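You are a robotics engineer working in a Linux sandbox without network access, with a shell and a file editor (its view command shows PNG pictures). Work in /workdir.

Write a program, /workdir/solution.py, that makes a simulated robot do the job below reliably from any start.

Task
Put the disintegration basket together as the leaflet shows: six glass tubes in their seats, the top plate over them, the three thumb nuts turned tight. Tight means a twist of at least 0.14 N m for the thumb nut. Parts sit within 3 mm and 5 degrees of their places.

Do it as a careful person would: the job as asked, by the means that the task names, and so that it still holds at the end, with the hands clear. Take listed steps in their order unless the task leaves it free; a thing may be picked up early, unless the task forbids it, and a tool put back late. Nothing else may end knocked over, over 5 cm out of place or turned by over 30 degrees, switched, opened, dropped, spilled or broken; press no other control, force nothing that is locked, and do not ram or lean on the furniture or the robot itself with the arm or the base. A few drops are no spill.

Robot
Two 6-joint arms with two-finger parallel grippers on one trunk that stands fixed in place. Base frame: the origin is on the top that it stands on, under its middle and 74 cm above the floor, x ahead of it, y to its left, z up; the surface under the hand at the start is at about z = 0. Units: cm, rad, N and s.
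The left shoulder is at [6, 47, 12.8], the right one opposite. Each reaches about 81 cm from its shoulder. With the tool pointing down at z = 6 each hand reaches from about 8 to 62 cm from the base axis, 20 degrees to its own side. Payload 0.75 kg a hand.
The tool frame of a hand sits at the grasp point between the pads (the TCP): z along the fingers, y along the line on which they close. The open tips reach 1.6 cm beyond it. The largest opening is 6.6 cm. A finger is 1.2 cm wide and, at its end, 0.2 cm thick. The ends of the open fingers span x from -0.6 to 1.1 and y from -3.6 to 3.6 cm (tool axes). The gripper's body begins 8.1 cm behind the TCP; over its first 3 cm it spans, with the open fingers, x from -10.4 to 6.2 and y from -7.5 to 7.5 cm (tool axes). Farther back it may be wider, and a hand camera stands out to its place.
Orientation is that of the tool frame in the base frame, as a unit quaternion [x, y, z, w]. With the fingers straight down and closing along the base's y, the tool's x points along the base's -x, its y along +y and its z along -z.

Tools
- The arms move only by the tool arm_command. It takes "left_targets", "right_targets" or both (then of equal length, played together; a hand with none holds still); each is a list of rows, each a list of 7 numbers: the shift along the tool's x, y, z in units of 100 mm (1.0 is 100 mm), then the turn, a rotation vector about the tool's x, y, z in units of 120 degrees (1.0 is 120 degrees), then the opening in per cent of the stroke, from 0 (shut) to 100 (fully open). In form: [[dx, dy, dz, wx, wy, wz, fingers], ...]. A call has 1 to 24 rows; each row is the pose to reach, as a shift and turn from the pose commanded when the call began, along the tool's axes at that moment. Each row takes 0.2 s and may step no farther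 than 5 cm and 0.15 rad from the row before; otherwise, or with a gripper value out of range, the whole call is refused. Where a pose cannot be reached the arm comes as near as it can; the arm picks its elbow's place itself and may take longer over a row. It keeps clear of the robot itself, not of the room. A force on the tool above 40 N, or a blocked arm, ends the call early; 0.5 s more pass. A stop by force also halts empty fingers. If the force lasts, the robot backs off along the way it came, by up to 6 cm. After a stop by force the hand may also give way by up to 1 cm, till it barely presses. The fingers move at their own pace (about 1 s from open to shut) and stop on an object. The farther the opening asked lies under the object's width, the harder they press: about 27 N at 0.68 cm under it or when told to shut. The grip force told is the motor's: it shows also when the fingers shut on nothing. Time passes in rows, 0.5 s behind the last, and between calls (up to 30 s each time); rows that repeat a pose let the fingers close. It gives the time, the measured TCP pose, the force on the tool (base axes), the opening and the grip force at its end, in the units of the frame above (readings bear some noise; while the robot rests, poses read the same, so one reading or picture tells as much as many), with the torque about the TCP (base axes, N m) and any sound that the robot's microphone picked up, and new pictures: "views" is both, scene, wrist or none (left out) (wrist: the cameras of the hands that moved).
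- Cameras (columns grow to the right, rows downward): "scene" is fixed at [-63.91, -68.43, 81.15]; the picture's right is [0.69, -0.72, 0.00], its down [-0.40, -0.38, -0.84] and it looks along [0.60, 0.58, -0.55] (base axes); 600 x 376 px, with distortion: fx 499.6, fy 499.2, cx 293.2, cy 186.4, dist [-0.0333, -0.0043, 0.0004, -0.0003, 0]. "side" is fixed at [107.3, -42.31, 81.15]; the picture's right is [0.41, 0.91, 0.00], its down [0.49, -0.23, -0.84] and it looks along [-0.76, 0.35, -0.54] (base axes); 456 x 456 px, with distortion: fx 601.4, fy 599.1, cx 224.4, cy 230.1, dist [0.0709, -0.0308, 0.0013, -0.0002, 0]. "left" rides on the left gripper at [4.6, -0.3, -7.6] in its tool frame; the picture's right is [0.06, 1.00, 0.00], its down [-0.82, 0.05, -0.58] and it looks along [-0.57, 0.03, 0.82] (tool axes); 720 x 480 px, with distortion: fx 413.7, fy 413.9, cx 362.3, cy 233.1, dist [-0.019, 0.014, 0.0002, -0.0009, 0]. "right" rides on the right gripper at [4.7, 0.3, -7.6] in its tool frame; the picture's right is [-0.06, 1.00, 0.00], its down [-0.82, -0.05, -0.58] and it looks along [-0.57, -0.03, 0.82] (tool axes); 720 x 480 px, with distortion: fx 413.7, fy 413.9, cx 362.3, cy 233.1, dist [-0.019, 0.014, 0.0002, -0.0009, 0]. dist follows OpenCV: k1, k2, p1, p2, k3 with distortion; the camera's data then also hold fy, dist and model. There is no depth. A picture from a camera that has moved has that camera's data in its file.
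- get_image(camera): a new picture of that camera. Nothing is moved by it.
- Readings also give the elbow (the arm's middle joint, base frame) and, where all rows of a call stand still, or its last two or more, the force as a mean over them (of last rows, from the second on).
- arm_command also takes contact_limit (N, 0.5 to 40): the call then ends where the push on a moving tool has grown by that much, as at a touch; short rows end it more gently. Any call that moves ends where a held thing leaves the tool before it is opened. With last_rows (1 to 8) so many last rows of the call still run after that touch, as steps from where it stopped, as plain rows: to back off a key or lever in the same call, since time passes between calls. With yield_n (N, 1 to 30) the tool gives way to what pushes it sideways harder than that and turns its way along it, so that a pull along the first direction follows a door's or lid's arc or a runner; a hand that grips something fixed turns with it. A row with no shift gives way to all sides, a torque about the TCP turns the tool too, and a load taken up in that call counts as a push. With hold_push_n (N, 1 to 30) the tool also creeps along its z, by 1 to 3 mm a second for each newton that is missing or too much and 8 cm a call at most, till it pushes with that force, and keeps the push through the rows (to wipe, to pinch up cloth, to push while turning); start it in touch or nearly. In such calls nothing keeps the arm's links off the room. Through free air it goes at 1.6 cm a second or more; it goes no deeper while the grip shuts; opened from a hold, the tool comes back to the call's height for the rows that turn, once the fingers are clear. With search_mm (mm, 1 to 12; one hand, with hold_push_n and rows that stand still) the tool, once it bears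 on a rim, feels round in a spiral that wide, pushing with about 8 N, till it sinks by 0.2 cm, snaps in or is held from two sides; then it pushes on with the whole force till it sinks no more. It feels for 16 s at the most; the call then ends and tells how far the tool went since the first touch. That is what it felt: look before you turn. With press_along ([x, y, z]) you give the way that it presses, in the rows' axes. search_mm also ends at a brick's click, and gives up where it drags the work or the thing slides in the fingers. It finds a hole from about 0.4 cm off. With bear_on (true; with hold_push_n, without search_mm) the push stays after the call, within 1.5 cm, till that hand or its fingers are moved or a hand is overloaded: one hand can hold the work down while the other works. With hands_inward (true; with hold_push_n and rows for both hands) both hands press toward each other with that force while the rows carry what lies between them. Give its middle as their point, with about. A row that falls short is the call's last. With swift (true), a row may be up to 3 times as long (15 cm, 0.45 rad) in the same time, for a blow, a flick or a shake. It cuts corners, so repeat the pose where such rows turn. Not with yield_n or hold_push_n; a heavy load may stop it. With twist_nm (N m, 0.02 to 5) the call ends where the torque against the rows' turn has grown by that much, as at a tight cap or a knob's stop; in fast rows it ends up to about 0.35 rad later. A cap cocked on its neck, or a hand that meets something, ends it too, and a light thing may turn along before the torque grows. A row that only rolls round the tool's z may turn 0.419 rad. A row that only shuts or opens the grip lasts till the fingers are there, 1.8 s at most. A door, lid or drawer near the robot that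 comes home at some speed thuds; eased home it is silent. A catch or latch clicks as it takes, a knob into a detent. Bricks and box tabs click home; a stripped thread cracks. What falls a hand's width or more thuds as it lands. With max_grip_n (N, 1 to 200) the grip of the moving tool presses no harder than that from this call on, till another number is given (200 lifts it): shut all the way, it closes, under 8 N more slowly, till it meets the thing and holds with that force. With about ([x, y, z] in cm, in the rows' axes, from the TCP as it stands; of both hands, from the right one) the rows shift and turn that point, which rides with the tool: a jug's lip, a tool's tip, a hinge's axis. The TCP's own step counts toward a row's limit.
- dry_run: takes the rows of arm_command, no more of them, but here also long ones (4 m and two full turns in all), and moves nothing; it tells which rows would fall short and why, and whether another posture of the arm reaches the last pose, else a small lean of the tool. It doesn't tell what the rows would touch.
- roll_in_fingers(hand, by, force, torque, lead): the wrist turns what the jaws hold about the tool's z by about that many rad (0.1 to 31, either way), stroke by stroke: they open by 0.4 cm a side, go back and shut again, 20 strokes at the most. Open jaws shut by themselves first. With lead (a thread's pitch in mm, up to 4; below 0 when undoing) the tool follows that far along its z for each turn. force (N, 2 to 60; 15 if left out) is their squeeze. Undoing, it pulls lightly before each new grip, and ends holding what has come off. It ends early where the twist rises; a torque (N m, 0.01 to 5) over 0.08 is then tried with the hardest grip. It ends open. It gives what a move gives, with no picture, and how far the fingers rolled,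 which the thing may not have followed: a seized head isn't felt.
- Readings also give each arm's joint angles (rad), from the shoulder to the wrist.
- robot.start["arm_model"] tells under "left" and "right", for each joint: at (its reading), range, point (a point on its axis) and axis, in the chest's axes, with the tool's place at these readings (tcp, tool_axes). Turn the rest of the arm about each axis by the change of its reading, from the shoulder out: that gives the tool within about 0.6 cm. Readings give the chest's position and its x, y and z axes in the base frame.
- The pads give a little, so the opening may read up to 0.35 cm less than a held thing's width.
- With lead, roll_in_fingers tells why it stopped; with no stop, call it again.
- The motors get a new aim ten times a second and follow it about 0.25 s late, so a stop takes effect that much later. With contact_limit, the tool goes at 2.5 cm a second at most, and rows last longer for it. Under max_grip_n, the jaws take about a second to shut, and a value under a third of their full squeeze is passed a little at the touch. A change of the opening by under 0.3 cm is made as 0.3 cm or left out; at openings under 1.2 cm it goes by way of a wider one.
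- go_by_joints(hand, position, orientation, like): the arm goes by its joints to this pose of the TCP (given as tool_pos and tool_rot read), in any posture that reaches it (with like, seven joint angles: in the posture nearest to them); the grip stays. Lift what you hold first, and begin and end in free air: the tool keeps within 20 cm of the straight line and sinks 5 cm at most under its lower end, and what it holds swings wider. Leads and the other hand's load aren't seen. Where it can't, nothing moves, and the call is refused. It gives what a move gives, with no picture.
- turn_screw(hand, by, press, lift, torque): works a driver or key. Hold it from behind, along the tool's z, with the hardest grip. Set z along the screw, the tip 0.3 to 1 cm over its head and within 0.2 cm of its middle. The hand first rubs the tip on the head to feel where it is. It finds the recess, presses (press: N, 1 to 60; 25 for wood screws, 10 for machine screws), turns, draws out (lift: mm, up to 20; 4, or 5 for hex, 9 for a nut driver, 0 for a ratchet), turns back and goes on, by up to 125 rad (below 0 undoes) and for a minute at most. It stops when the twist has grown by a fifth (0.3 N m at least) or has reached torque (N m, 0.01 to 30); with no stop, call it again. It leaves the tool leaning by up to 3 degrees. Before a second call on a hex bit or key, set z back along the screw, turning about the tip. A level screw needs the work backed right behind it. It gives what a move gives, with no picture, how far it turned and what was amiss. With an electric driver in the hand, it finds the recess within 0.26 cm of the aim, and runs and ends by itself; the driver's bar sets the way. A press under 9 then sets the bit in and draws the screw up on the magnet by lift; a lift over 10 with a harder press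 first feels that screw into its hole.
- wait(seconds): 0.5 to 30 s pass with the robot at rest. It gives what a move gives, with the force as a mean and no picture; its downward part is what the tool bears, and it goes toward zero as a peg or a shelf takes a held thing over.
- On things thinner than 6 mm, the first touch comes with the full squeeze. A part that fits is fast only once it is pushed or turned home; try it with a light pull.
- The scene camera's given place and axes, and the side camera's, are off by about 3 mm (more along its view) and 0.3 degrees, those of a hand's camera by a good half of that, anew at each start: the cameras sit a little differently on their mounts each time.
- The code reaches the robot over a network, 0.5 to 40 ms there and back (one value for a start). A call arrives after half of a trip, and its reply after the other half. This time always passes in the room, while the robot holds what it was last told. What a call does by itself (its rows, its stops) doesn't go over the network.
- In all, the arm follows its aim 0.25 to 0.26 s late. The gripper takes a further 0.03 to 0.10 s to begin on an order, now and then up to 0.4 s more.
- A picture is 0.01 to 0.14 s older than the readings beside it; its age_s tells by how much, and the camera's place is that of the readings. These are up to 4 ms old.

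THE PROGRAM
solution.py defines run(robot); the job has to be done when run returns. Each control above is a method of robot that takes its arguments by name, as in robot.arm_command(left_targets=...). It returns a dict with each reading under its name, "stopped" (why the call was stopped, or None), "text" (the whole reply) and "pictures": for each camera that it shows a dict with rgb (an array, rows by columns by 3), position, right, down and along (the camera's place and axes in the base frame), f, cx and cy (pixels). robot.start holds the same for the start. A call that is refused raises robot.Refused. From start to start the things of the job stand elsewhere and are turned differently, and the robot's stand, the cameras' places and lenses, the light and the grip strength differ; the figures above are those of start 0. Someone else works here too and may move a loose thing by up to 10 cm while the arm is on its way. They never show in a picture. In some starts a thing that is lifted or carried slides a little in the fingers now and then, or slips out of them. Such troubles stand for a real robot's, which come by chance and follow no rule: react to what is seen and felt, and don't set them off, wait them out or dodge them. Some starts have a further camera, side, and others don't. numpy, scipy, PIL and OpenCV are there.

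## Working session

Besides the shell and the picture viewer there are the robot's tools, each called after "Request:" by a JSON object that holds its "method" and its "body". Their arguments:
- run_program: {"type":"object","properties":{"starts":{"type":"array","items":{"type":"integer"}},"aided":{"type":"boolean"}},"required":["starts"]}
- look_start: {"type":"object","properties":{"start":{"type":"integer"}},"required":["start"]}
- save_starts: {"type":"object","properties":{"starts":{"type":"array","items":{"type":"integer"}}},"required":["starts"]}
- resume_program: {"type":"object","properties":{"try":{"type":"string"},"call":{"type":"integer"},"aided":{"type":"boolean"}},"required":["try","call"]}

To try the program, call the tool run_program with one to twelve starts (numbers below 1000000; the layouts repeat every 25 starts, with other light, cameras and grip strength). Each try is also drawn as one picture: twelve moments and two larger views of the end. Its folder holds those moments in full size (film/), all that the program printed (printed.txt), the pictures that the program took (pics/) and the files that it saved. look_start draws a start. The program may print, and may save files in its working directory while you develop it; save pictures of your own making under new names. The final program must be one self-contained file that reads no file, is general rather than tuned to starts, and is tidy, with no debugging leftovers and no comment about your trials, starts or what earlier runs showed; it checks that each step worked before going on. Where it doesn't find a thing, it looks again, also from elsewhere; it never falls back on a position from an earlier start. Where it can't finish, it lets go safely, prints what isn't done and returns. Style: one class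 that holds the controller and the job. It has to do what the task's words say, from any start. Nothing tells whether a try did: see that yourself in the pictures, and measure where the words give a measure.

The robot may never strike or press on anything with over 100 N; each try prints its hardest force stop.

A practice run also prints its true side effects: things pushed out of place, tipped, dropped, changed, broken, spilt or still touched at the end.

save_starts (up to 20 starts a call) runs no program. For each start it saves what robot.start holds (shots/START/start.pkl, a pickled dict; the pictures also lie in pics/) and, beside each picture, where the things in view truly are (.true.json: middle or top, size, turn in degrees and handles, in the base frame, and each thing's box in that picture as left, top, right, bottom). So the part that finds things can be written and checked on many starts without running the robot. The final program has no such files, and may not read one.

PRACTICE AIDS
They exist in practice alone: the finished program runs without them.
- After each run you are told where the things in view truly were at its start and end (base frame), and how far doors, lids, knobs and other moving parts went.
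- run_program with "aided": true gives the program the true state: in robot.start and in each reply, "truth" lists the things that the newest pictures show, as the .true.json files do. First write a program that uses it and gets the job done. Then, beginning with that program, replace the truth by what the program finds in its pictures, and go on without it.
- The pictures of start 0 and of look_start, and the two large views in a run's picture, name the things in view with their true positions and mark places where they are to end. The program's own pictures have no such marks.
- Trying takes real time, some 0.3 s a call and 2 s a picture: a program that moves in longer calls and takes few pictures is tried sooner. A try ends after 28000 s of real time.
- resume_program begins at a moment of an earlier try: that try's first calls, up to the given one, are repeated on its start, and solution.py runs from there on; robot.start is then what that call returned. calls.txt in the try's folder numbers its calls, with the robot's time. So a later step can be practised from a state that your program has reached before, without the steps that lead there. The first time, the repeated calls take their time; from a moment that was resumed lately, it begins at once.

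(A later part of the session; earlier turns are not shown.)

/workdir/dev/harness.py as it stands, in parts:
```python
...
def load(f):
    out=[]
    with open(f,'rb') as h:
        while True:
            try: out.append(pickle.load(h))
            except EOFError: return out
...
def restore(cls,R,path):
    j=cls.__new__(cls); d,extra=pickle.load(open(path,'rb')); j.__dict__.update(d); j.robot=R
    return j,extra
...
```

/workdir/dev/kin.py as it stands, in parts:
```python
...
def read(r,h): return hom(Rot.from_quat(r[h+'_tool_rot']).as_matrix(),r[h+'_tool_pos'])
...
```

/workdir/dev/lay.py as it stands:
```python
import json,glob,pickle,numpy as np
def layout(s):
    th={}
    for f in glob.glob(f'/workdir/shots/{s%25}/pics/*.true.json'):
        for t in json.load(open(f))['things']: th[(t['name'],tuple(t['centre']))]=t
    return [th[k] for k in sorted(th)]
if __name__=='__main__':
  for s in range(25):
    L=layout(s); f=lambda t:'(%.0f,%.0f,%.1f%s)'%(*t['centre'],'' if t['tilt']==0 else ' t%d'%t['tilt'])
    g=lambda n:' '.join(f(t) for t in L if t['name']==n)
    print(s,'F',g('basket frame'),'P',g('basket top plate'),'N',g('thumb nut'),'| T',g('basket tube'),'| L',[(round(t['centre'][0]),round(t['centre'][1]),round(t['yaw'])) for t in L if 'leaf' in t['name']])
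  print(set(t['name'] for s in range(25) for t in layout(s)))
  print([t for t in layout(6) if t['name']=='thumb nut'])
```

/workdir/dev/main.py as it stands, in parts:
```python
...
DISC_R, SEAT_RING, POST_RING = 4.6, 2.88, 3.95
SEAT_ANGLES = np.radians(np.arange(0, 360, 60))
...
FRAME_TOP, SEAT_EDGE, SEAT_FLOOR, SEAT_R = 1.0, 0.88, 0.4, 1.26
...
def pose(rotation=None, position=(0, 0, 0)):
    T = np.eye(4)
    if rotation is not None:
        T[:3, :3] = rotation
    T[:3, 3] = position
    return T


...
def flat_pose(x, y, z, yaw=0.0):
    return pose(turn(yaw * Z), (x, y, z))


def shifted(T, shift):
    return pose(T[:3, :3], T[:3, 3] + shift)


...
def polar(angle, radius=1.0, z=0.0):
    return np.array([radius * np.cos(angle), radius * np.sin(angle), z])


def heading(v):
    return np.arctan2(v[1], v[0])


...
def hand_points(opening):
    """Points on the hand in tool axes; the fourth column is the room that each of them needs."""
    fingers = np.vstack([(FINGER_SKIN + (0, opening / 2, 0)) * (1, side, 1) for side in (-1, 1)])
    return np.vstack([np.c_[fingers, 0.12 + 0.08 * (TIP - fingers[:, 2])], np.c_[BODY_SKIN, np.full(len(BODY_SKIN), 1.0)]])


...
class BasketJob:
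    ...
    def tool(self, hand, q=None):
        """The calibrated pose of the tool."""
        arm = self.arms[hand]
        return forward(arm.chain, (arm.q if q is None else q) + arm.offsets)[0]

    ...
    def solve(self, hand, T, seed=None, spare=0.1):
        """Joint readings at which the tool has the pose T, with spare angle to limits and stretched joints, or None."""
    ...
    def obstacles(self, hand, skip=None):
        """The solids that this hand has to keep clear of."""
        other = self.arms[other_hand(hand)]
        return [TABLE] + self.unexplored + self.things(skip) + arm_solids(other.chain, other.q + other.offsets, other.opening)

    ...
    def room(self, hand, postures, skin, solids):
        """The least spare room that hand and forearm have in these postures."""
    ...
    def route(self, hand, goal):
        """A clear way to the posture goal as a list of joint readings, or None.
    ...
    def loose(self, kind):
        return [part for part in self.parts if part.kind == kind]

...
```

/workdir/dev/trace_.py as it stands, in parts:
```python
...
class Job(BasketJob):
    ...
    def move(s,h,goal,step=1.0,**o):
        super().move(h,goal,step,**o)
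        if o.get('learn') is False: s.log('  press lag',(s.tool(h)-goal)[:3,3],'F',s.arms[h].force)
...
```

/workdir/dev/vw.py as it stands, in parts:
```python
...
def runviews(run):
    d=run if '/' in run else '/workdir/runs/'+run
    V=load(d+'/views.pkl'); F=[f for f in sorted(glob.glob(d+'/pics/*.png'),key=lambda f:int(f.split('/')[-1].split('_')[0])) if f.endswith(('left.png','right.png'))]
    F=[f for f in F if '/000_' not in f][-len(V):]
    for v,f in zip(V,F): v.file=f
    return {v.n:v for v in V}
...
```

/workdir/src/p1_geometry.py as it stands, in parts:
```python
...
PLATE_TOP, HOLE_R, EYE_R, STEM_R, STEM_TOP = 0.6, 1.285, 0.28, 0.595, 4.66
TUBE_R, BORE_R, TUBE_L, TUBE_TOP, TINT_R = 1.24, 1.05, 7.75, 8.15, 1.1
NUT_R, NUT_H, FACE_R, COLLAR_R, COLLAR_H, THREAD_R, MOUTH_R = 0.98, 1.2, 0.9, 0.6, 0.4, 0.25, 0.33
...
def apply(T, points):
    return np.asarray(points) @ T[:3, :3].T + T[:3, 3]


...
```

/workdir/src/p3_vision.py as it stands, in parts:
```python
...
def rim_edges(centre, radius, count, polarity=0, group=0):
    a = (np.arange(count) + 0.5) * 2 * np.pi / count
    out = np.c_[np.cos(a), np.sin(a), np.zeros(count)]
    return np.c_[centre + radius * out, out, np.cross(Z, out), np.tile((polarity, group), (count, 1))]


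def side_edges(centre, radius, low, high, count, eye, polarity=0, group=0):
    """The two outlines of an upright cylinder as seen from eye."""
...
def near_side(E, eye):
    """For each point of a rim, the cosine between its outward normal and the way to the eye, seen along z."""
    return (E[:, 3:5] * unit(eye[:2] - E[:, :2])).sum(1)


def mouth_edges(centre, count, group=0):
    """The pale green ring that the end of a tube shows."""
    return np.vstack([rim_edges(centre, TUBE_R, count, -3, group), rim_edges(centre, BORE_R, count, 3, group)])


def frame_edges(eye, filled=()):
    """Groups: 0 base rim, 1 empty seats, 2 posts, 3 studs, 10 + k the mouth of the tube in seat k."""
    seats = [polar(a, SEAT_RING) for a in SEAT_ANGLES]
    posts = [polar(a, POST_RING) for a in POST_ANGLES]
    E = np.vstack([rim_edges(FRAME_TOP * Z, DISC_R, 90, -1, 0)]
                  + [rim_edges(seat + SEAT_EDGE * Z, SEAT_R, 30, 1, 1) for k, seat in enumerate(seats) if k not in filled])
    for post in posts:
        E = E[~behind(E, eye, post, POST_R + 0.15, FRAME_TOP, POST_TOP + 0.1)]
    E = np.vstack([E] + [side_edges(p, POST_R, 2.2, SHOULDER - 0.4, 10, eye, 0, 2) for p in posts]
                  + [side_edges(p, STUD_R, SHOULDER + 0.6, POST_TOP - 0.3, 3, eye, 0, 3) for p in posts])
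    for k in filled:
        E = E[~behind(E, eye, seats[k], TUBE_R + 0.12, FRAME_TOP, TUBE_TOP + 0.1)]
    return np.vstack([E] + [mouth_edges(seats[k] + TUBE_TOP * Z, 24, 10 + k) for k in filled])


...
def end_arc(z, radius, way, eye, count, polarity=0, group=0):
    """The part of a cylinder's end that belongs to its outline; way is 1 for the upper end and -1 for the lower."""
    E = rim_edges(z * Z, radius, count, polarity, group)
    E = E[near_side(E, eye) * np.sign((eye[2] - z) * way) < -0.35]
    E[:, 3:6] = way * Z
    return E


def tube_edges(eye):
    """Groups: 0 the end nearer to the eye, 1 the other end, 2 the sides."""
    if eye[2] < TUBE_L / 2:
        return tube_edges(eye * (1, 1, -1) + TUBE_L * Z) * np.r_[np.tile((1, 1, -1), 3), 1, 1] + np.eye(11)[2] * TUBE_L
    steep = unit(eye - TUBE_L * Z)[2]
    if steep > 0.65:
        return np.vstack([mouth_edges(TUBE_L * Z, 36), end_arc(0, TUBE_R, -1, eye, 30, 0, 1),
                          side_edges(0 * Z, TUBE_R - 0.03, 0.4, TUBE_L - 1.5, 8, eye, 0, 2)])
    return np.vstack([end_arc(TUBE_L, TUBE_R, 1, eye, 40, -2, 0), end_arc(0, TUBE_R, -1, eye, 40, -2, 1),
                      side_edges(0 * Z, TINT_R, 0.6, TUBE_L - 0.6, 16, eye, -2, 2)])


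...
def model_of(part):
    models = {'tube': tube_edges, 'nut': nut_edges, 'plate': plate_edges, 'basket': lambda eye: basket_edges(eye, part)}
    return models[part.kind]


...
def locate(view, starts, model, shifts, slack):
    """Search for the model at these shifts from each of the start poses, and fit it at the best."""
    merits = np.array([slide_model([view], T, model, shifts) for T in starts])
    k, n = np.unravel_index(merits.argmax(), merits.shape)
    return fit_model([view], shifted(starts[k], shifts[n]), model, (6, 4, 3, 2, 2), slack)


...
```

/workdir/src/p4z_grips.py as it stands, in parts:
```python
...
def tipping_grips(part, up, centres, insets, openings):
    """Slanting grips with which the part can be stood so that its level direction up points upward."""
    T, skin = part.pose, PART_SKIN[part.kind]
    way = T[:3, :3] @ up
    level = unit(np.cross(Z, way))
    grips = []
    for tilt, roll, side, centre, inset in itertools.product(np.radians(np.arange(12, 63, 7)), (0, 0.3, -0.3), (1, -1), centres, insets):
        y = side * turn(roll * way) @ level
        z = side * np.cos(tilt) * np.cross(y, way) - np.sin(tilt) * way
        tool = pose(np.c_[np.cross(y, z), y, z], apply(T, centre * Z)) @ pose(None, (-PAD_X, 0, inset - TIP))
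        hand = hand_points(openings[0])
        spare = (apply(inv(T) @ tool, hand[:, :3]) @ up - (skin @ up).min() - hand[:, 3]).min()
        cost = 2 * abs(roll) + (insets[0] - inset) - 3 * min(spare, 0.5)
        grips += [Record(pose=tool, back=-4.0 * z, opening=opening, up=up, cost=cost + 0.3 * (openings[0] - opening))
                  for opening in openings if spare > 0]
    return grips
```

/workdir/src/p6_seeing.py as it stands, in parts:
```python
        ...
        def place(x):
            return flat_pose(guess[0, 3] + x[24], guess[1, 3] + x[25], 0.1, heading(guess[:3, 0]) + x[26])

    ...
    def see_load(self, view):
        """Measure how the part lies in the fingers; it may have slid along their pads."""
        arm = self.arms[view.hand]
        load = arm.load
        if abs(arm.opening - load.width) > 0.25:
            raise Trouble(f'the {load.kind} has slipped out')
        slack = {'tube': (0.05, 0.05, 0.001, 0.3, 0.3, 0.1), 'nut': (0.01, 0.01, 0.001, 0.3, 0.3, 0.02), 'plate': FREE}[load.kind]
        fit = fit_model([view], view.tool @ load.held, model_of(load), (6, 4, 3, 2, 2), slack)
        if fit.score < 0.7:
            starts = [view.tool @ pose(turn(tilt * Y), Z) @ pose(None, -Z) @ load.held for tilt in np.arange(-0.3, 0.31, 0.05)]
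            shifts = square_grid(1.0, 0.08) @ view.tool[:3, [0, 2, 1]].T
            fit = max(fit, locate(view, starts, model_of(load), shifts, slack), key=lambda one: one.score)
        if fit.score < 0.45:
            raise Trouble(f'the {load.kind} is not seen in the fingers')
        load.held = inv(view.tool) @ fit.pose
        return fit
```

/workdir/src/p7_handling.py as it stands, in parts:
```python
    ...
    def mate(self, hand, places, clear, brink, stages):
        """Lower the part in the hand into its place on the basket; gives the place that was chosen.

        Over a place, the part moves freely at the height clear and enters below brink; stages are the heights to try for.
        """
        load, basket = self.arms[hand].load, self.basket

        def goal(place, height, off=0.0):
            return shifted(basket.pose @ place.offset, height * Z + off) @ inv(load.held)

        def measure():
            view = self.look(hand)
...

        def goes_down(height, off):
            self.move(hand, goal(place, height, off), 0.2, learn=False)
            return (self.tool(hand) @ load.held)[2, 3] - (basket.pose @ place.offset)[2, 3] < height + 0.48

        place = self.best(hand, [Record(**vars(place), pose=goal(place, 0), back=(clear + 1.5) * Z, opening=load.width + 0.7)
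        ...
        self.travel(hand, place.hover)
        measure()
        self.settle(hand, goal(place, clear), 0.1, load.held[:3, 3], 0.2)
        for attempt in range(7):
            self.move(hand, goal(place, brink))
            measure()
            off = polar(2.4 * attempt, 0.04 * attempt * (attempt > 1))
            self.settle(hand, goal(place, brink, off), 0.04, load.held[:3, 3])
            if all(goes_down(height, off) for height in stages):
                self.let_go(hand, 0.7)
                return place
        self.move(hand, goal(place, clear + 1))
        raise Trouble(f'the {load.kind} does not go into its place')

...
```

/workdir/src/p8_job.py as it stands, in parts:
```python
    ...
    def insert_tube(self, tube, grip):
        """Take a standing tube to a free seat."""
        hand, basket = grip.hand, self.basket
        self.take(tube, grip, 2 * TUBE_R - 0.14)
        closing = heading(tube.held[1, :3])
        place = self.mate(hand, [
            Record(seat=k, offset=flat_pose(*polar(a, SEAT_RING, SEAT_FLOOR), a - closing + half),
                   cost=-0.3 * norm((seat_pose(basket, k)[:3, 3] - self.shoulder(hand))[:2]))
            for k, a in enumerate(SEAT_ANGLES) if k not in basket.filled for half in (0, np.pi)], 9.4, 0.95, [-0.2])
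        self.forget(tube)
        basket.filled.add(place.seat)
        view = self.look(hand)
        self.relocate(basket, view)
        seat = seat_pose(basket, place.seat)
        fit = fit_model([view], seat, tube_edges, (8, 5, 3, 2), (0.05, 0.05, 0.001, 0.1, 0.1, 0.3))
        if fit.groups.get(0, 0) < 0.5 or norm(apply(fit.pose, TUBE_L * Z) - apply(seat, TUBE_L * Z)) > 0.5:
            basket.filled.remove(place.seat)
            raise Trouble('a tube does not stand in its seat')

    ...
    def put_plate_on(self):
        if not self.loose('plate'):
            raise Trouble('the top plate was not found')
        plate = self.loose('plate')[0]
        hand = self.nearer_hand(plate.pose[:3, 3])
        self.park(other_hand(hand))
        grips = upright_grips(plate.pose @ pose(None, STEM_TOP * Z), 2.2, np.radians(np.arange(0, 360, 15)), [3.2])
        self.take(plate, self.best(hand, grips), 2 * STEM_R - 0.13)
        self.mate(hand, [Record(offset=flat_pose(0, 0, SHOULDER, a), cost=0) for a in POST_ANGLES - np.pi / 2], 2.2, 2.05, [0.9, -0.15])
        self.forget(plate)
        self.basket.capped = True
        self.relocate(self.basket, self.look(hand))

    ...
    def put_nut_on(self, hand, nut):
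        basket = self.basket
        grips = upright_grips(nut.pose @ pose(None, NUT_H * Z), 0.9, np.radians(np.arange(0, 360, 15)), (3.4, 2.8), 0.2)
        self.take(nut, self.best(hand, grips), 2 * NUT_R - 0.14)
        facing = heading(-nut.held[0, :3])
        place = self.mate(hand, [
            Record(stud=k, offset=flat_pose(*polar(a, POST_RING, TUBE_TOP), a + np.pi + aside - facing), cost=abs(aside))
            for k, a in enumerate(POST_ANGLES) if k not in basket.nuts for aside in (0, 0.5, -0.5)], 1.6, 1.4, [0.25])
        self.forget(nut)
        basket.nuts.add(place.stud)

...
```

```bash
cd /workdir && cat /tmp/fork.py; python3 dev/lay.py | cut -c1-260 | head -25
```

```text
import sys; sys.path.insert(0,'/workdir/dev')
from main import *
from harness import *
np.set_printoptions(precision=2,suppress=True,linewidth=200)
j,_=restore(BasketJob,None,DATA[4]+'/ck_cal.pkl'); j.unexplored=[]; j.leaflet=leaflet_solids(flat_pose(29.5,0,0)); j.boards=[block(pose(),(8,10,0),(27,36,2)),block(pose(),(8,-36,0),(27,-10,.8))]
for a in j.arms.values(): a.offsets*=0
L,R=j.arms['left'],j.arms['right']
for c in ((19,1),(14,2),(23,0)):
 for ks in ((0,),(1,2)):
  res=[]
  for tilt in (52,58,64):
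   for k in ks:
    for hd in range(-150,10,10):
      for dn in (-20,0,20):
        nd=np.radians(hd+dn+(0,30,-30)[k]); F=flat_pose(*c,0,nd-np.pi/2); P=shifted(F,SHOULDER*Z)
        B=Record(kind='basket',pose=F,filled=set(),capped=True,nuts={1,2},tight={1,2}); j.parts=[]
        t=np.radians(tilt); Rr=downward(np.radians(hd),-t)
        T=pose(Rr,apply(stud_pose(B,k),.95*Z))@pose(None,(-PAD_X,0,-1.15)) if k else pose(Rr,apply(P,3*Z))@pose(None,(-PAD_X,0,-.8))
        q=j.solve('left',T)
        if q is None: continue
        R.q=j.home('right'); so=j.obstacles('left')
        rm=j.room('left',[q],j.skin('left',3.4),so)
        if rm<.3: continue
        L.q=q; L.opening=2.2 if k else 1.5; so=j.obstacles('right'); n=apply(P,polar(POST_ANGLES[0],POST_RING,PLATE_TOP+.5+TIP))
        qs=[j.solve('right',pose(downward(nd+r),n)) for r in np.linspace(-.8,.8,9)]
        if any(x is None for x in qs) or abs(qs[0][5]-qs[-1][5])>2: continue
        rr=j.room('right',qs,j.skin('right',2.7),so)
        res.append((min(rr,rm),tilt,k,hd,dn,round(rm,2),round(rr,2),q[2:6],round(np.degrees(nd)),round(qs[4][5],2)))
  print(c,ks,len(res))
  for r in sorted(res,key=lambda r:-r[0])[:7]: print('  ',*r[1:])
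0 F (19,6,4.6) P (24,-14,3.2) N (8,-32,0.6) (16,-21,1.4) (22,-31,1.0 t90) | T (10,35,3.9) (15,24,4.7) (17,14,1.8 t81) (18,31,4.7) (20,25,4.7) (24,25,4.7) | L [(49, 0, -101)]
1 F (24,10,4.6) P (18,-11,3.2) N (14,-31,0.6) (18,-27,1.4) (21,-22,1.4) | T (12,33,1.7 t83) (15,29,4.7) (16,14,1.2 t90) (21,34,4.7) (31,31,1.3 t90) (31,38,1.2 t90) | L [(43, 0, -93)]
2 F (21,4,4.6) P (18,-14,3.2) N (10,-26,0.6) (23,-24,1.4) (24,-29,1.4) | T (13,18,3.9) (14,35,4.7) (18,28,4.7) (21,18,3.9) (30,40,1.2 t90) (32,36,1.2 t90) | L [(46, 6, -78)]
3 F (20,-3,4.6) P (19,-21,3.2) N (9,-29,1.4) (10,-17,1.4) (19,-35,1.4) | T (9,33,3.9) (12,20,4.7) (14,15,3.9) (14,29,4.7) (18,22,4.7) (22,15,3.9) | L [(44, 2, -104)]
4 F (22,2,4.6) P (16,-18,3.2) N (2,-34,0.6) (17,-29,1.4) (18,-33,1.4) | T (3,33,3.9) (5,13,1.3 t90) (8,23,4.7) (15,34,3.9) (20,34,3.9) (21,10,1.9 t80) | L [(40, -2, -91)]
5 F (23,9,4.6) P (23,-12,3.2) N (11,-34,0.6) (13,-19,1.4) (21,-24,1.4) | T (8,28,1.2 t90) (9,34,3.9) (20,27,4.7) (22,18,3.9) (23,32,4.7) (23,39,3.9) | L [(45, 8, -99)]
6 F (15,5,4.6) P (14,-19,3.2) N (5,-31,0.6 t180) (15,-36,0.6) (19,-33,1.4) | T (3,18,1.2 t90) (4,27,3.9) (13,18,4.7) (17,22,4.7) (18,36,1.2 t90) (19,18,4.7) | L [(44, 2, -108)]
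7 F (18,10,4.6) P (27,-18,3.2) N (8,-28,0.6) (12,-14,0.6) (25,-30,1.4) | T (15,18,3.9) (17,27,4.7) (18,38,3.9) (25,18,3.9) (26,30,4.7) (27,39,3.9) | L [(43, 11, -84)]
8 F (15,4,4.6) P (22,-18,3.2) N (17,-39,0.6) (20,-28,1.4) (21,-32,1.4) | T (9,28,1.2 t90) (16,18,4.7) (19,26,4.7) (24,24,4.7) (24,10,1.3 t90) (25,34,3.9) | L [(47, 6, -108)]
9 F (25,-1,4.6) P (25,-21,3.2) N (17,-27,1.4) (17,-38,1.4) (23,-38,1.4) | T (9,20,1.3 t90) (9,29,3.9) (18,13,4.7) (21,18,4.7) (23,8,3.9) (31,26,1.2 t90) | L [(44, -4, -93)]
10 F (25,-6,4.6) P (24,-19,3.1 t9) N (18,-38,1.0 t90) (19,-41,0.6) (35,-36,0.6) | T (8,32,3.9) (16,8,3.9) (22,17,4.7) (24,25,4.7) (25,8,3.9) (29,32,1.3 t90) | L [(44, -11, -95)]
11 F (24,-7,4.6) P (17,-25,3.2) N (11,-34,0.6) (24,-40,1.4) (26,-34,1.4) | T (9,18,1.2 t90) (14,32,3.9) (14,9,3.9) (24,19,4.7) (27,8,3.9) (30,32,1.3 t90) | L [(44, -11, -94)]
12 F (15,-5,4.6) P (13,-29,3.1 t10) N (18,-40,1.4) (23,-28,1.4) (27,-37,1.4) | T (8,17,1.3 t90) (9,25,3.9) (14,20,4.7) (19,33,1.2 t90) (24,18,4.7) (24,8,3.9) | L [(48, -13, -71)]
13 F (20,-3,4.6) P (11,-19,3.2) N (8,-34,1.4) (14,-27,1.4) (18,-35,1.4) | T (3,31,3.9) (11,12,3.9) (19,18,4.7) (19,29,4.7) (21,34,3.9) (21,13,3.9) | L [(42, -3, -96)]
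14 F (21,6,4.6) P (22,-10,3.2) N (17,-32,0.6) (20,-30,0.6 t180) (25,-27,1.4) | T (8,34,3.9) (18,14,1.2 t90) (20,34,4.7) (21,39,3.9) (24,28,4.7) (25,18,3.9) | L [(46, 10, -79)]
15 F (17,4,4.6) P (18,-12,3.2) N (18,-34,0.6) (26,-18,1.4) (26,-31,0.6) | T (15,24,4.7) (16,18,3.9) (19,32,2.1 t90) (23,14,1.2 t90) (24,26,4.7) (26,30,2.0 t90) | L [(48, -1, -99)]
16 F (22,3,4.6) P (24,-13,3.2) N (7,-24,0.6) (14,-19,1.4) (24,-29,1.4) | T (10,33,3.9) (16,26,4.7) (18,18,3.9) (21,36,4.7) (24,19,3.9) (30,43,1.3 t90) | L [(47, -4, -77)]
17 F (15,1,4.6) P (22,-25,3.2) N (8,-31,0.6) (20,-36,1.4) (26,-34,1.4) | T (8,21,1.2 t90) (18,29,4.7) (19,34,3.9) (25,13,3.9) (25,26,4.7) (29,18,2.7 t66) | L [(41, 9, -94)]
18 F (21,-0,4.6) P (23,-19,3.2) N (10,-31,0.6) (22,-36,0.6) (24,-30,1.4) | T (8,25,1.3 t90) (13,34,3.9) (17,15,4.7) (20,24,4.7) (24,13,3.9) (30,21,1.2 t90) | L [(43, 6, -92)]
19 F (16,6,4.6) P (24,-14,3.2) N (14,-31,1.4) (24,-32,1.4) (25,-27,1.4) | T (8,31,3.9) (14,26,4.7) (15,21,4.7) (22,28,4.7) (25,36,4.7) (26,18,3.9) | L [(44, -2, -84)]
20 F (20,2,4.6) P (9,-16,3.2) N (3,-29,0.6) (15,-36,0.6) (16,-29,1.4) | T (2,34,3.9) (4,22,1.2 t90) (11,15,4.7) (17,18,4.7) (17,26,4.7) (26,23,1.2 t90) | L [(44, 4, -94)]
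21 F (25,-10,4.6) P (27,-24,3.2) N (11,-34,0.6) (17,-28,1.4) (22,-37,1.4) | T (10,6,1.3 t90) (14,32,1.2 t90) (18,13,4.7) (24,18,4.7) (31,14,1.3 t90) (31,29,1.2 t90) | L [(45, 3, -91)]
22 F (14,8,4.6) P (13,-16,3.0 t9) N (6,-30,0.6) (24,-24,1.4) (24,-18,1.4) | T (9,27,1.2 t90) (10,32,3.9) (15,18,3.9) (18,31,4.7) (24,34,4.7) (32,27,1.2 t90) | L [(46, -7, -92)]
23 F (16,-5,4.6) P (20,-19,3.2) N (2,-29,0.6) (10,-19,1.4) (15,-31,1.4) | T (-9,26,1.3 t90) (5,21,1.3 t90) (16,18,4.7) (19,29,4.7) (20,12,3.9) (21,23,4.7) | L [(39, 9, -91)]
24 F (16,3,4.6) P (16,-16,2.9 t8) N (4,-30,0.6) (21,-26,1.4) (21,-32,1.4) | T (-1,34,3.9) (17,10,1.9 t80) (17,34,3.9) (20,21,4.7) (22,34,3.9) (23,10,1.2 t90) | L [(44, -5, -99)]
```

```bash
cd /workdir && cat dev/exp10.py; grep -n "def \|^class" dev/tk.py; sed -n '/def stroke/,/^    def [a-z]*[^e](/p' dev/tk.py | head -70; ls runs | tail -30
```

```text
from main import *
from harness import *
import lay,re,os,time
np.set_printoptions(precision=2,suppress=True,linewidth=200)
def run(robot):
    R=Proxy(robot); j=BasketJob(R); s=int(re.findall(r'start(\d+)',os.getcwd())[0]); L=lay.layout(s); V=[]
    look=j.look
    def logged(h):
        v=look(h); v.tag=j.tag; V.append(v); return v
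    j.look=logged; j.tag='cal'
    for h in HANDS: j.travel(h,j.home(h),STROKE)
    j.calibrate(); del j.look; save(j,R,'cal'); j.look=logged
    F=[t for t in L if t['name']=='basket frame'][0]
    print('err',j.frame.pose[:2,3]-F['centre'][:2],len(V),[a.tip_seen is not None for a in j.arms.values()],R.n)
    for h,sg in (('left',1),('right',-1)):
        j.tag='survey'
        for x,y,sw in ((26,13,0),(29,25,0),(27,38,0),(18,24,1.4),(15,33,0),(2,32,0),(0,21,0),(12,14,0)):
            if j.observe(h,(x,y*sg,2),32,sw*sg,0.15) is None: print('no view',h,x,y)
        for t in L:
            c=np.array(t['centre'])
            if c[1]*sg<0: continue
            j.unexplored=[block(pose(),(-12,-44,0),(38,44,9 if sg>0 else 5.8))]; j.leaflet=leaflet_solids(true_foot(L))
            j.tag=('close',t)
            if t['name']=='basket tube' and t['tilt']>0: j.observe(h,c,20,0,0.1); j.observe(h,c,20,0.6,-0.45)
            if t['name']=='thumb nut':
                j.observe(h,c,16,0,0,0.35)
                if t['tilt']>0: j.observe(h,c,16,1.3,0,0.35); j.observe(h,c,16,-0.6,-0.4,0.35)
        j.park(h)
    pickle.dump([pack(j.place_view(v)) for v in V],open('views.pkl','wb'))
3:def hom(R=None,t=(0,0,0)):
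7:def rv(w): return Rot.from_rotvec(w).as_matrix()
8:def rz(a): return rv([0,0,a])
9:def app(T,P): return np.asarray(P)@T[:3,:3].T+T[:3,3]
11:class View:
12:    def __init__(s,p):
16:    def pc(s,P):
20:    def proj(s,P,T=None): return s.pc(app(inv(s.T if T is None else T),P))
21:    def sample(s,img,uv):
23:    def rect(s,T,F,half,res,z=0):
27:def circ(c,r,n,pol,gid=0,a0=0):
30:def sil(c,r,z0,z1,n,eye,pol=0,gid=0):
38:def hidden(P,eye,c,r,z0,z1):
45:def pol(a,r): return np.array([r*np.cos(np.radians(a)),r*np.sin(np.radians(a)),0])
47:def frame_model(eye,g=G,posts=True,mask=True):
58:def plate_model(eye,g=G):
63:def imgedges(v,M,E):
71:def search(v,uv,n,pl,L):
82:def coarse(v,M,model,half=45):
98:def fit(v,M,model,Ls=(6,5,4,3,2,2),use=None):
004_start0
005_start13
005_start18
005_start2
005_start3
006_start3
007_start3
008_start18
009_start18
010_start18
011_start18
012_start18
013_start18
014_start18
015_start18
016_start18
017_start0
017_start15
017_start17
017_start6
018_start1
018_start10
018_start14
018_start21
018_start22
018_start23
018_start24
018_start4
019_start18
019_start3
```

```bash
cd /workdir && grep -l "stroke" dev/*.py bak/*/*.py 2>/dev/null; cat dev/exp8.py dev/exp7.py dev/exp6.py | cut -c1-220; grep -n "def stroke" -A32 dev/oldmain.py | head -60; tail -30 runs/016_start18/printed.txt | cut -c1-200
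```

```text
from exp6 import *
def run(robot):
    R=Proxy(robot); j,x=restore(BasketJob,R,'/workdir/runs/015_start18/ck_k15.pkl'); h='right'; a=j.arms[h]
    j.grip(h,0); print(mz(j,h))
    for push in (0,12,24):
        for k in range(2):
            o=dict(hold_push_n=push) if push else {}
            r=roll(j,h,[0,0,0,.05,.1,.15,.2,.25,.3,.3,.3,.3],[0]*12,**o); T=forward(a.chain,a.q)[0]
            R.get_image(camera=h); print(push,'tw %.3f'%(a.torque@T[:3,2]),'lag %.1f'%(1000*(a.aim[5]-a.q[5])),'F',a.force,j.tool(h)[:3,3],r['stopped'],tr(R))
from exp6 import *
def run(robot):
    R=Proxy(robot); j,x=restore(BasketJob,R,'/workdir/runs/012_start18/ck_touch.pkl'); h='right'; a=j.arms[h]; V=[]
    s=lambda tag,r:print(tag,'q5 %.2f'%a.q[5],j.tool(h)[:3,3],'Mz %.2f'%a.torque[2],'lag %.1f'%(1000*(a.aim[5]-a.q[5])),'o',a.opening,r['stopped'] or '')
    r=roll(j,h,[0.4,0.8,1.2],[0]*3); zt=x['P'][2,3]+0.6+0.5+1.7; N=flat_pose(*j.tool(h)[:2,3],x['P'][2,3]+1.1); j.relax(h)
    for k in range(20):
        r=roll(j,h,[0,-.4,-.8,-1.2,-1.6,-2.0,-2.4],[2.8]*7)
        v=j.look(h); f=fit_model([v],N,nut_edges,(12,8,6,4,2,2),[.003,.003,.01,1,1,.1]); v.fit=('nut',f.pose); V.append(v); N=f.pose
        T=j.tool(h); e=apply(inv(T),N[:3,3]); print(k,'nut',N[:3,3],'%.2f'%f.score,'in tool',e,'z %.2f'%T[2,3],tr(R))
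        fr=[t for t in R.truth or [] if t['name']=='basket frame']
        if abs(wrap(fr[0]['yaw']+12,360))>25: break
        G=pose(downward(heading(-T[:3,0])),(*N[:2,3],zt))@pose(None,(0,0.11,0))
        if norm((G-T)[:2,3])>0.1 or abs(T[2,3]-zt)>0.12: j.settle(h,G,0.08,height=0.1); j.relax(h)
        if k>=10: save(j,R,'k%d'%k,N=N,**x)
        r=roll(j,h,[0,.4,.8,1.2,1.6,2.0,2.4],[0]*7,twist_nm=0.08)
        if r['stopped']: print(r['stopped']); break
    pickle.dump([slimview(v) for v in V],open('views.pkl','wb'))
from exp5 import *
def mz(j,h,n=4):
    a=j.arms[h]; j.send(h,[a.aim]*n); T=forward(a.chain,a.q)[0]
    return 'tw %.3f lag %.1f'%(a.torque@T[:3,2],1000*(a.aim[5]-a.q[5]))
def run(robot):
    R=Proxy(robot); j,x=restore(BasketJob,R,'/workdir/runs/012_start18/ck_touch.pkl'); h='right'; a=j.arms[h]
    s=lambda tag,r:print(tag,'q5 %.2f'%a.q[5],j.tool(h)[:3,3],'Mz %.2f'%a.torque[2],'lag %.1f'%(1000*(a.aim[5]-a.q[5])),'o',a.opening,r['stopped'] or '')
    r=roll(j,h,[0.4,0.8,1.2],[0]*3); T=j.tool(h); j.grip(h,2.9); T[2,3]=x['P'][2,3]+0.6+0.5+1.7; j.settle(h,T,0.05,height=0.06); s('set',r)
    for k in range(20):
        r=roll(j,h,[0,-.4,-.8,-1.2,-1.6,-2.0,-2.4,-2.4],[2.8]*7+[0])
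        if k==11: save(j,R,'k11',**x)
        r=roll(j,h,[.4,.8,1.2,1.6,2.0,2.4],[0]*6,twist_nm=0.08)
        if k%3==0 or k>9: s('fwd%d'%k,r); 
        if k>9: R.get_image(camera=h); print('   ',mz(j,h),tr(R))
        if r['stopped']: print(r['text'].split('chest axes')[1][60:600]); break
        fr=[t for t in R.truth or [] if t['name']=='basket frame']
        if k>9 and abs(wrap(fr[0]['yaw']+12,360))>15: break
tw 0.035 lag 1.1
0 tw -0.046 lag 7.0 F [0.4 0.  0.4] [15.79 -3.16 10.17] None  frame [19.7, -2.9, 4.6] y-30 t0{} b nut [15.8, -3.0, 8.8] y-154 t0{}
0 tw -0.034 lag 6.9 F [ 0.9  4.9 -0.6] [15.83 -3.09 10.19] None  frame [19.8, -3.2, 4.6] y-33 t0{} b nut [15.8, -2.9, 8.8] y-171 t0{}
12 tw -0.157 lag 13.8 F [ 1.9  5.8 16. ] [15.85 -2.76 10.09] None  frame [19.8, -3.0, 4.6] y-35 t0{} b nut [15.9, -2.6, 8.8] y175 t0{}
12 tw -0.070 lag 9.8 F [ 1.1  2.1 18.1] [15.84 -2.73 10.  ] None  frame [19.8, -3.0, 4.6] y-35 t0{} b nut [15.9, -2.6, 8.8] y160 t0{}
24 tw -0.261 lag 20.8 F [ 1.1  0.6 27.5] [15.9  -2.5   9.69] None  frame [19.8, -3.0, 4.6] y-38 t0{} b nut [15.9, -2.4, 8.8] y144 t0{}
24 tw -0.203 lag 18.8 F [ 0.6  1.6 26.3] [15.92 -2.42  9.69] None  frame [19.8, -3.0, 4.6] y-39 t0{} b nut [15.9, -2.4, 8.8] y126 t0{}
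```

```bash
cd /workdir && cat dev/exp5.py | cut -c1-240; tail -24 runs/015_start18/printed.txt | cut -c1-210; tail -12 runs/015_start18/calls.txt | cut -c1-150; grep -h "thread\|nut" runs/016_start18/*.txt | tail -5 | cut -c1-300; python3 - <<'E'
import pickle,sys
sys.path.insert(0,'/workdir/dev')
from harness import load
L=load('/workdir/runs/016_start18/log.pkl')
for n,k,r in L:
    if r.get('truth'): print([t for t in r['truth'] if 'nut' in t['name']]); break
print(L[-2][2]['text'])
E
```

```text
from exp2 import *
def tr(R):
    out=''
    for t in R.truth:
        if t['name']=='basket frame' or (t['name']=='thumb nut' and t['centre'][2]>5): out+=' %s %s y%.0f t%.0f'%(t['name'][-5:],t['centre'],t['yaw'],t['tilt'])+str({k:v for k,v in t.items() if k not in('name','centre','yaw','tilt','size','
    return out
def roll(j,h,angles,fingers,dz=0,**o):
    a=j.arms[h]; rows=[[0,0,dz*(i+1)/len(angles)/10,0,0,float(x/np.radians(120)),float(f/STROKE*100)] for i,(x,f) in enumerate(zip(angles,fingers))]
    r=j.note(j.robot.arm_command(**{h+'_targets':rows},**o)); a.fingers=rows[-1][-1]
    a.aim=inverse(a.chain,forward(a.chain,a.aim)[0]@flat_pose(0,0,dz,angles[-1]),a.aim+np.eye(6)[5]*angles[-1]); return r
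def run(robot):
    R=Proxy(robot); j,x=restore(BasketJob,R,'/workdir/runs/012_start18/ck_touch.pkl'); h='right'; a=j.arms[h]
    s=lambda tag,r:print(tag,'q5 %.2f'%a.q[5],j.tool(h)[:3,3],'F',a.force,'Mz %.2f'%a.torque[2],'o',a.opening,r['stopped'] or '')
    r=roll(j,h,[0.4,0.8,1.2],[0]*3); s('fwd',r)
    for k in range(20):
        r=roll(j,h,[0,-.4,-.8,-1.2,-1.6,-2.0,-2.4,-2.4],[2.8]*7+[0],dz=0.03*(k>3))
        if k%4==0: s('back',r)
        r=roll(j,h,[.4,.8,1.2,1.6,2.0,2.4],[0]*6); s('fwd%d'%k,r)
        if k%2==1 or k>11: R.get_image(camera=h); print('   ',tr(R))
        if k==10: save(j,R,'k10')
        if r['stopped']: break
0 nut [16.87 -2.15  8.47] 0.77 in tool [ 0.15 -0.14  2.  ] z 10.47  frame [20.6, -0.8, 4.6] y-13 t0{} b nut [16.8, -2.0, 9.3] y125 t0{}
1 nut [16.68 -2.35  8.49] 0.83 in tool [ 0.1  -0.21  1.77] z 10.26  frame [20.4, -1.1, 4.6] y-14 t0{} b nut [16.6, -2.2, 9.2] y-13 t0{}
2 nut [16.53 -2.54  8.45] 0.73 in tool [ 0.1  -0.2   1.79] z 10.24  frame [20.3, -1.2, 4.6] y-14 t0{} b nut [16.5, -2.3, 9.2] y-154 t0{}
3 nut [16.44 -2.54  8.48] 0.33 in tool [-0.22 -0.24  1.63] z 10.10  frame [20.1, -1.6, 4.6] y-13 t0{} b nut [16.3, -2.8, 9.2] y68 t0{}
4 nut [16.14 -2.46  8.45] 0.73 in tool [-0.18 -0.02  1.68] z 10.13  frame [20.0, -1.7, 4.6] y-22 t0{} b nut [16.1, -2.2, 9.1] y-70 t0{}
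5 nut [16.13 -2.54  8.45] 0.27 in tool [-0.05 -0.31  1.7 ] z 10.15  frame [19.8, -1.9, 4.6] y-20 t0{} b nut [15.9, -2.6, 9.1] y157 t0{}
6 nut [15.96 -2.55  8.39] 0.65 in tool [-0.05 -0.09  1.72] z 10.11  frame [19.8, -1.9, 4.6] y-23 t0{} b nut [15.9, -2.3, 9.1] y19 t0{}
7 nut [16.02 -2.81  8.33] 0.71 in tool [ 0.13 -0.17  1.83] z 10.16  frame [19.9, -2.0, 4.6] y-22 t0{} b nut [16.0, -2.6, 9.1] y-120 t0{}
8 nut [15.95 -3.08  8.25] 0.77 in tool [ 0.15 -0.25  1.86] z 10.10  frame [19.8, -2.3, 4.6] y-21 t0{} b nut [15.9, -2.9, 9.0] y101 t0{}
9 nut [15.79 -3.21  8.22] 0.77 in tool [ 0.07 -0.12  1.91] z 10.13  frame [19.6, -2.4, 4.6] y-20 t0{} b nut [15.8, -3.0, 9.0] y-36 t0{}
10 nut [15.8  -3.13  8.18] 0.69 in tool [-0.04 -0.12  1.93] z 10.11  frame [19.7, -2.3, 4.6] y-21 t0{} b nut [15.8, -2.9, 9.0] y-172 t0{}
checkpoint k10 call 57
11 nut [15.82 -3.24  8.15] 0.67 in tool [ 0.06 -0.13  1.97] z 10.12  frame [19.6, -2.4, 4.6] y-20 t0{} b nut [15.7, -3.0, 8.9] y51 t0{}
checkpoint k11 call 60
12 nut [15.79 -3.16  8.12] 0.75 in tool [-0.04 -0.13  2.  ] z 10.13  frame [19.7, -2.4, 4.6] y-21 t0{} b nut [15.8, -3.0, 8.9] y-87 t0{}
checkpoint k12 call 63
13 nut [15.77 -3.22  8.1 ] 0.75 in tool [ 0.03 -0.11  2.05] z 10.15  frame [19.7, -2.5, 4.6] y-22 t0{} b nut [15.8, -3.0, 8.9] y136 t0{}
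checkpoint k13 call 66
14 nut [15.78 -3.21  8.08] 0.77 in tool [-0.01 -0.11  2.08] z 10.16  frame [19.7, -2.5, 4.6] y-22 t0{} b nut [15.8, -3.0, 8.8] y-1 t0{}
checkpoint k14 call 69
15 nut [15.83 -3.16  8.04] 0.63 in tool [-0.09 -0.14  2.14] z 10.17  frame [19.8, -2.9, 4.6] y-29 t0{} b nut [15.8, -3.0, 8.8] y-137 t0{}
checkpoint k15 call 74
16 nut [16.02 -3.44  8.05] 0.82 in tool [ 0.18 -0.28  2.1 ] z 10.16  frame [15.0, -7.1, 4.6] y-134 t0{} b nut [16.0, -3.2, 8.8] y86 t0{}
275 338.8 s get_image
276 341.7 s arm_command
277 344.4 s arm_command
278 344.4 s get_image
279 347.5 s arm_command
280 349.7 s arm_command
281 349.7 s get_image
282 350.7 s arm_command
283 351.4 s arm_command
284 354.5 s arm_command
285 356.9 s arm_command
286 356.9 s get_image
0 tw -0.034 lag 6.9 F [ 0.9  4.9 -0.6] [15.83 -3.09 10.19] None  frame [19.8, -3.2, 4.6] y-33 t0{} b nut [15.8, -2.9, 8.8] y-171 t0{}
12 tw -0.157 lag 13.8 F [ 1.9  5.8 16. ] [15.85 -2.76 10.09] None  frame [19.8, -3.0, 4.6] y-35 t0{} b nut [15.9, -2.6, 8.8] y175 t0{}
12 tw -0.070 lag 9.8 F [ 1.1  2.1 18.1] [15.84 -2.73 10.  ] None  frame [19.8, -3.0, 4.6] y-35 t0{} b nut [15.9, -2.6, 8.8] y160 t0{}
24 tw -0.261 lag 20.8 F [ 1.1  0.6 27.5] [15.9  -2.5   9.69] None  frame [19.8, -3.0, 4.6] y-38 t0{} b nut [15.9, -2.4, 8.8] y144 t0{}
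24 tw -0.203 lag 18.8 F [ 0.6  1.6 26.3] [15.92 -2.42  9.69] None  frame [19.8, -3.0, 4.6] y-39 t0{} b nut [15.9, -2.4, 8.8] y126 t0{}
[{'name': 'thumb nut', 'centre': [10.1, -31.0, 0.6], 'size': [2.0, 1.9, 1.2], 'yaw': -5.0, 'tilt': 0, 'foot_top_z': [0.0, 1.2]}, {'name': 'thumb nut', 'centre': [21.6, -36.5, 0.6], 'size': [2.0, 1.9, 1.2], 'yaw': 63.0, 'tilt': 0, 'foot_top_z': [0.0, 1.2]}, {'name': 'thumb nut', 'centre': [15.8, -3.0, 8.8], 'size': [2.0, 1.9, 1.2], 'yaw': -137.0, 'tilt': 0, 'foot_top_z': [8.2, 9.4]}]
clock: 372.0
left_tool_pos: [18.51, 27.62, 24.65]
left_tool_rot: [0.482, 0.876, -0.009, -0.006]
left_contact_force: [-0.2, 0.1, 0.5]
left_mean force: [0.13, 0.06, 0.17]
left_ft_torque: [-0.02, -0.01, 0.02]
left_opening: 3.23
left_grasp_force: 0.1
left_joint angles: [0.979, -0.422, 0.0, 1.925, 0.021, 1.641, -0.024]
left_elbow: [2.19, 52.69, 42.59]
right_tool_pos: [15.83, -2.61, 9.94]
right_tool_rot: [0.188, 0.982, 0.028, -0.011]
right_contact_force: [0.6, 1.6, 26.3]
right_mean force: [0.76, 2.85, 27.1]
right_ft_torque: [-0.74, -0.02, 0.21]
right_opening: 1.82
right_grasp_force: 33.0
right_joint angles: [1.342, 0.346, 0.0, 1.534, 0.026, 1.206, 1.71]
right_elbow: [9.61, -31.58, 39.01]
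right joints allow a turn about the tool's z of: [1.222, -4.712]
chest position: [-0.0, 0.0, 12.8]
chest axes: [[1.0, 0.0, 0.0001], [0.0, 1.0, 0.0], [-0.0001, 0.0, 1.0]]
```

```bash
cd /workdir && python3 - <<'E'
import re
def sub(f,a,b,n=1):
    s=open(f).read(); assert s.count(a)>=1,(f,a); open(f,'w').write(s.replace(a,b) if n==0 else s.replace(a,b,n))
f='src/p3_vision.py'
sub(f,'''def mouth_edges(centre, count, group=0):
    """The pale green ring that the end of a tube shows."""
    return np.vstack([rim_edges(centre, TUBE_R, count, -3, group), rim_edges(centre, BORE_R, count, 3, group)])
''','''def mouth_edges(centre, eye, count, group=0):
    """The pale green ring that the end of a tube shows; from close by, the band under it shows too."""
    if norm(eye - centre) > 17:
        return np.vstack([rim_edges(centre, TUBE_R, count, -3, group), rim_edges(centre, BORE_R, count, 3, group)])
    outer = rim_edges(centre, TUBE_R + 0.015, count, 0, group)
    outer[near_side(outer, eye) > 0.15, 2] -= BAND
    return np.vstack([outer, rim_edges(centre, BORE_R - 0.005, count, 0, group)])
''')
sub(f,"mouth_edges(seats[k] + TUBE_TOP * Z, 24, 10 + k)","mouth_edges(seats[k] + TUBE_TOP * Z, eye, 24, 10 + k)")
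sub(f,'''mouth_edges(TUBE_L * Z, 36), end_arc(0, TUBE_R, -1, eye, 30, 0, 1),
                          side_edges(0 * Z, TUBE_R - 0.03, 0.4, TUBE_L - 1.5, 8, eye, 0, 2)])''','''mouth_edges(TUBE_L * Z, eye, 40), end_arc(0, TUBE_R, -1, eye, 40, 0, 1),
                          side_edges(0 * Z, TUBE_R - 0.01, 0.4, TUBE_L - 1.5, 10, eye, 0, 2)])''')
sub('src/p1_geometry.py',"TUBE_R, BORE_R, TUBE_L, TUBE_TOP, TINT_R = 1.24, 1.05, 7.75, 8.15, 1.1","TUBE_R, BORE_R, TUBE_L, TUBE_TOP, TINT_R, BAND = 1.24, 1.05, 7.75, 8.15, 1.1, 0.28")
f='src/p6_seeing.py'
sub(f,"fit = max(fit, locate(view, starts, model_of(load), shifts, slack), key=lambda one: one.score)",
"""slid = locate(view, starts, model_of(load), shifts, slack)
            fit = slid if slid.score > fit.score + 0.12 else fit""")
f='src/p7_handling.py'
sub(f,"Over a place, the part moves freely at the height clear and enters below brink; stages are the heights to try for.",
"Over a place, the part moves freely at the height clear and enters below brink.\n        Each of the stages is a height to try for and a height that the part has to pass on the way.")
sub(f,'''        def goes_down(height, off):
            self.move(hand, goal(place, height, off), 0.2, learn=False)
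            return (self.tool(hand) @ load.held)[2, 3] - (basket.pose @ place.offset)[2, 3] < height + 0.48
''','''        def goes_down(height, passed):
            self.move(hand, goal(place, height, off), 0.2, learn=False)
            return (self.tool(hand) @ load.held)[2, 3] - (basket.pose @ place.offset)[2, 3] < passed
''')
sub(f,"if all(goes_down(height, off) for height in stages):","if all(goes_down(*stage) for stage in stages):")
f='src/p8_job.py'
sub(f,"9.4, 0.95, [-0.2])","9.4, 1.05, [(0.05, 0.45)])")
sub(f,"2.2, 2.05, [0.9, -0.15])","2.2, 2.05, [(1.0, 1.42), (0.0, 0.42)])")
sub(f,"1.6, 1.4, [0.25])","1.6, 1.4, [(0.35, 0.8)])")
sub(f,"if fit.groups.get(0, 0) < 0.5 or norm(apply(fit.pose, TUBE_L * Z) - apply(seat, TUBE_L * Z)) > 0.5:","if fit.groups.get(0, 0) < 0.5 or norm(apply(fit.pose, TUBE_L * Z) - apply(seat, TUBE_L * Z)) > 0.45:")
f='src/p4z_grips.py'
sub(f,"cost = 2 * abs(roll) + (insets[0] - inset) - 3 * min(spare, 0.5)","cost = 2 * abs(roll) + (insets[0] - inset) - 3 * min(spare, 0.5) + 5 * max(0.7 - tilt, 0)")
E
dev/use.sh e20; cut -c1-150 runs/019_start3/trace.txt | grep -n -B3 -A12 TROUBLE | head -70
```

```text
13-[98 133s]   grip left 0.00 -> 2.39 [14.54 28.77  8.71]
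14-[100 136s]   held tube [ 0.31 -0.08  7.89] [-0.01  0.01 -1.  ] 0.97 err [ 0.47  0.28 -0.02] t1
15-[100 136s]  mate
16:[100 136s] TROUBLE there is no room for the hand ['next_tube:1676', 'insert_tube:1632', 'mate:1559', 'best:1462']
17-[100 136s]  recover
18-[101 137s]  set_down
19-[103 140s]   held tube [ 0.27 -0.15  7.89] [-0.    0.02 -1.  ] 1.00 err [ 0.32  0.22 -0.  ] t1
20-[105 144s]   press lag [-0.06 -0.08  0.21] F [ 0.7  0.3 15.5]
21-[107 146s]   grip left 3.39 -> 3.4 [ 5.91 25.18  7.96]
22-[110 154s] survey
23-[148 196s]   found 8 [('b', 18.2, -1.3, 4.6, np.float64(1.0)), ('p', 18.8, -20.9, 3.2, np.float64(1.0)), ('t', 12.7, 20.1, 4.7, np.float64(1.0)), ('t'
24-[148 196s] STEP 3 [] False set() set() cpu 30
25-[148 196s]  take tube z [-0.  0. -1.] o 3.9 c -2.2
26-[150 209s]   see tube [18.51 22.03  0.7 ] d [ 0.  -0.1 -0.  -0.1] 0.91/97 err [ 0.32  0.13 -0.12] t0
27-[156 215s]   grip left 0.00 -> 2.35 [18.76 21.8   8.46]
28-[158 217s]   held tube [ 0.24 -0.02  7.72] [ 0.  0. -1.] 0.94 err [ 0.39  0.24 -0.1 ] t1
--
87-[271 340s]   press lag [ 0.01 -0.05  0.37] F [-3.9 10.8  4.9]
88-[273 342s]   grip left 3.05 -> 3.04 [19.47  2.1   8.57]
89-[275 344s]   see basket [17.95 -0.17  0.05] d [ 0.    0.05 -0.02  0.18] 0.72/186 err [0.16 0.14 0.02] t0
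90:[275 344s] TROUBLE a tube does not stand in its seat ['next_tube:1676', 'insert_tube:1644']
```

```bash
cd /workdir && ls runs/019_start3/ck*; cat > /tmp/a1.py <<'E'
import sys; sys.path.insert(0,'/workdir/dev')
from vw import *
import glob
V=runviews('019_start3'); v=V[100]
ck=sorted(glob.glob('/workdir/runs/019_start3/ck_*.pkl'),key=lambda f:int(f.split('_')[-1][:-4]))[1]
j,_=restore(BasketJob,None,ck); a=j.arms['left']; a.q=v.q; a.opening=v.opening; a.fingers=0
t=min(j.loose('tube'),key=lambda t:norm(t.pose[:2,3]-v.tool[:2,3])); t.held=v.load.held; t.width=2.39; a.load=t
b=j.basket; print(b.pose[:3,3],[ (p.kind,p.pose[:3,3]) for p in j.parts], j.tool('left')[:3,3], j.tool('right')[:3,3])
closing=heading(t.held[1,:3])
for k,ang in enumerate(SEAT_ANGLES):
  for half in (0,np.pi):
    P=b.pose@flat_pose(*polar(ang,SEAT_RING,SEAT_FLOOR),ang-closing+half)@inv(t.held)
    qs=[j.solve('left',shifted(P,s*10.9*Z)) for s in (0,.5,1)]
    print(k,half,[q is not None for q in qs],end=' ')
    if all(q is not None for q in qs): print(j.room('left',qs,hand_points(3.1),j.obstacles('left')),j.route('left',qs[2]) is not None,qs[2],end='')
    print()
E
python3 /tmp/a1.py
```

```text
runs/019_start3/ck_148.pkl
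runs/019_start3/ck_171.pkl
runs/019_start3/ck_227.pkl
runs/019_start3/ck_76.pkl
runs/019_start3/ck_90.pkl
[18.24 -1.31 -0.01] [('basket', array([18.24, -1.31, -0.01])), ('plate', array([ 18.8 , -20.93,   0.91])), ('tube', array([ 9.74, 33.38,  0.  ])), ('tube', array([18.57, 22.05,  0.8 ])), ('tube', array([13.94, 15.24,  0.  ])), ('tube', array([22.03, 15.13,  0.  ])), ('tube', array([12.75, 20.22,  0.8 ])), ('tube', array([14.25, 29.11,  0.8 ])), ('nut', array([ 19.25, -34.75,   0.8 ])), ('nut', array([  9.5 , -17.62,   0.8 ])), ('nut', array([  8.88, -29.38,   0.  ]))] [14.51 28.99 11.9 ] [14.71  0.24 12.37]
0 0 [True, True, True] -4.977359863238544 False [1.25 0.4  1.12 0.06 1.63 0.93]
0 3.141592653589793 [True, True, True] -5.451054530210428 True [ 1.26  0.39  1.12  0.06  1.64 -2.2 ]
1 0 [True, True, True] -7.319324274275466 True [1.32 0.38 1.15 0.05 1.63 2.04]
1 3.141592653589793 [True, True, True] -7.721842167990294 True [ 1.32  0.39  1.12  0.07  1.63 -1.09]
2 0 [False, False, False] 
2 3.141592653589793 [True, True, True] -7.3909812511854165 True [ 1.35  0.5   0.95  0.06  1.7  -0.02]
3 0 [True, True, True] -7.7030519936034825 False [ 1.33  0.63  0.73  0.06  1.8  -2.13]
3 3.141592653589793 [True, True, True] -7.264484289119718 False [1.32 0.63 0.72 0.06 1.79 1.  ]
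4 0 [True, True, True] -5.256813189678471 False [ 1.27  0.66  0.68  0.07  1.82 -1.14]
4 3.141592653589793 [True, True, True] -5.213536632937007 True [1.27 0.63 0.72 0.05 1.8  1.99]
5 0 [True, True, True] -4.401430758255526 False [ 1.24  0.53  0.91  0.06  1.71 -0.13]
5 3.141592653589793 [False, False, False] 
```

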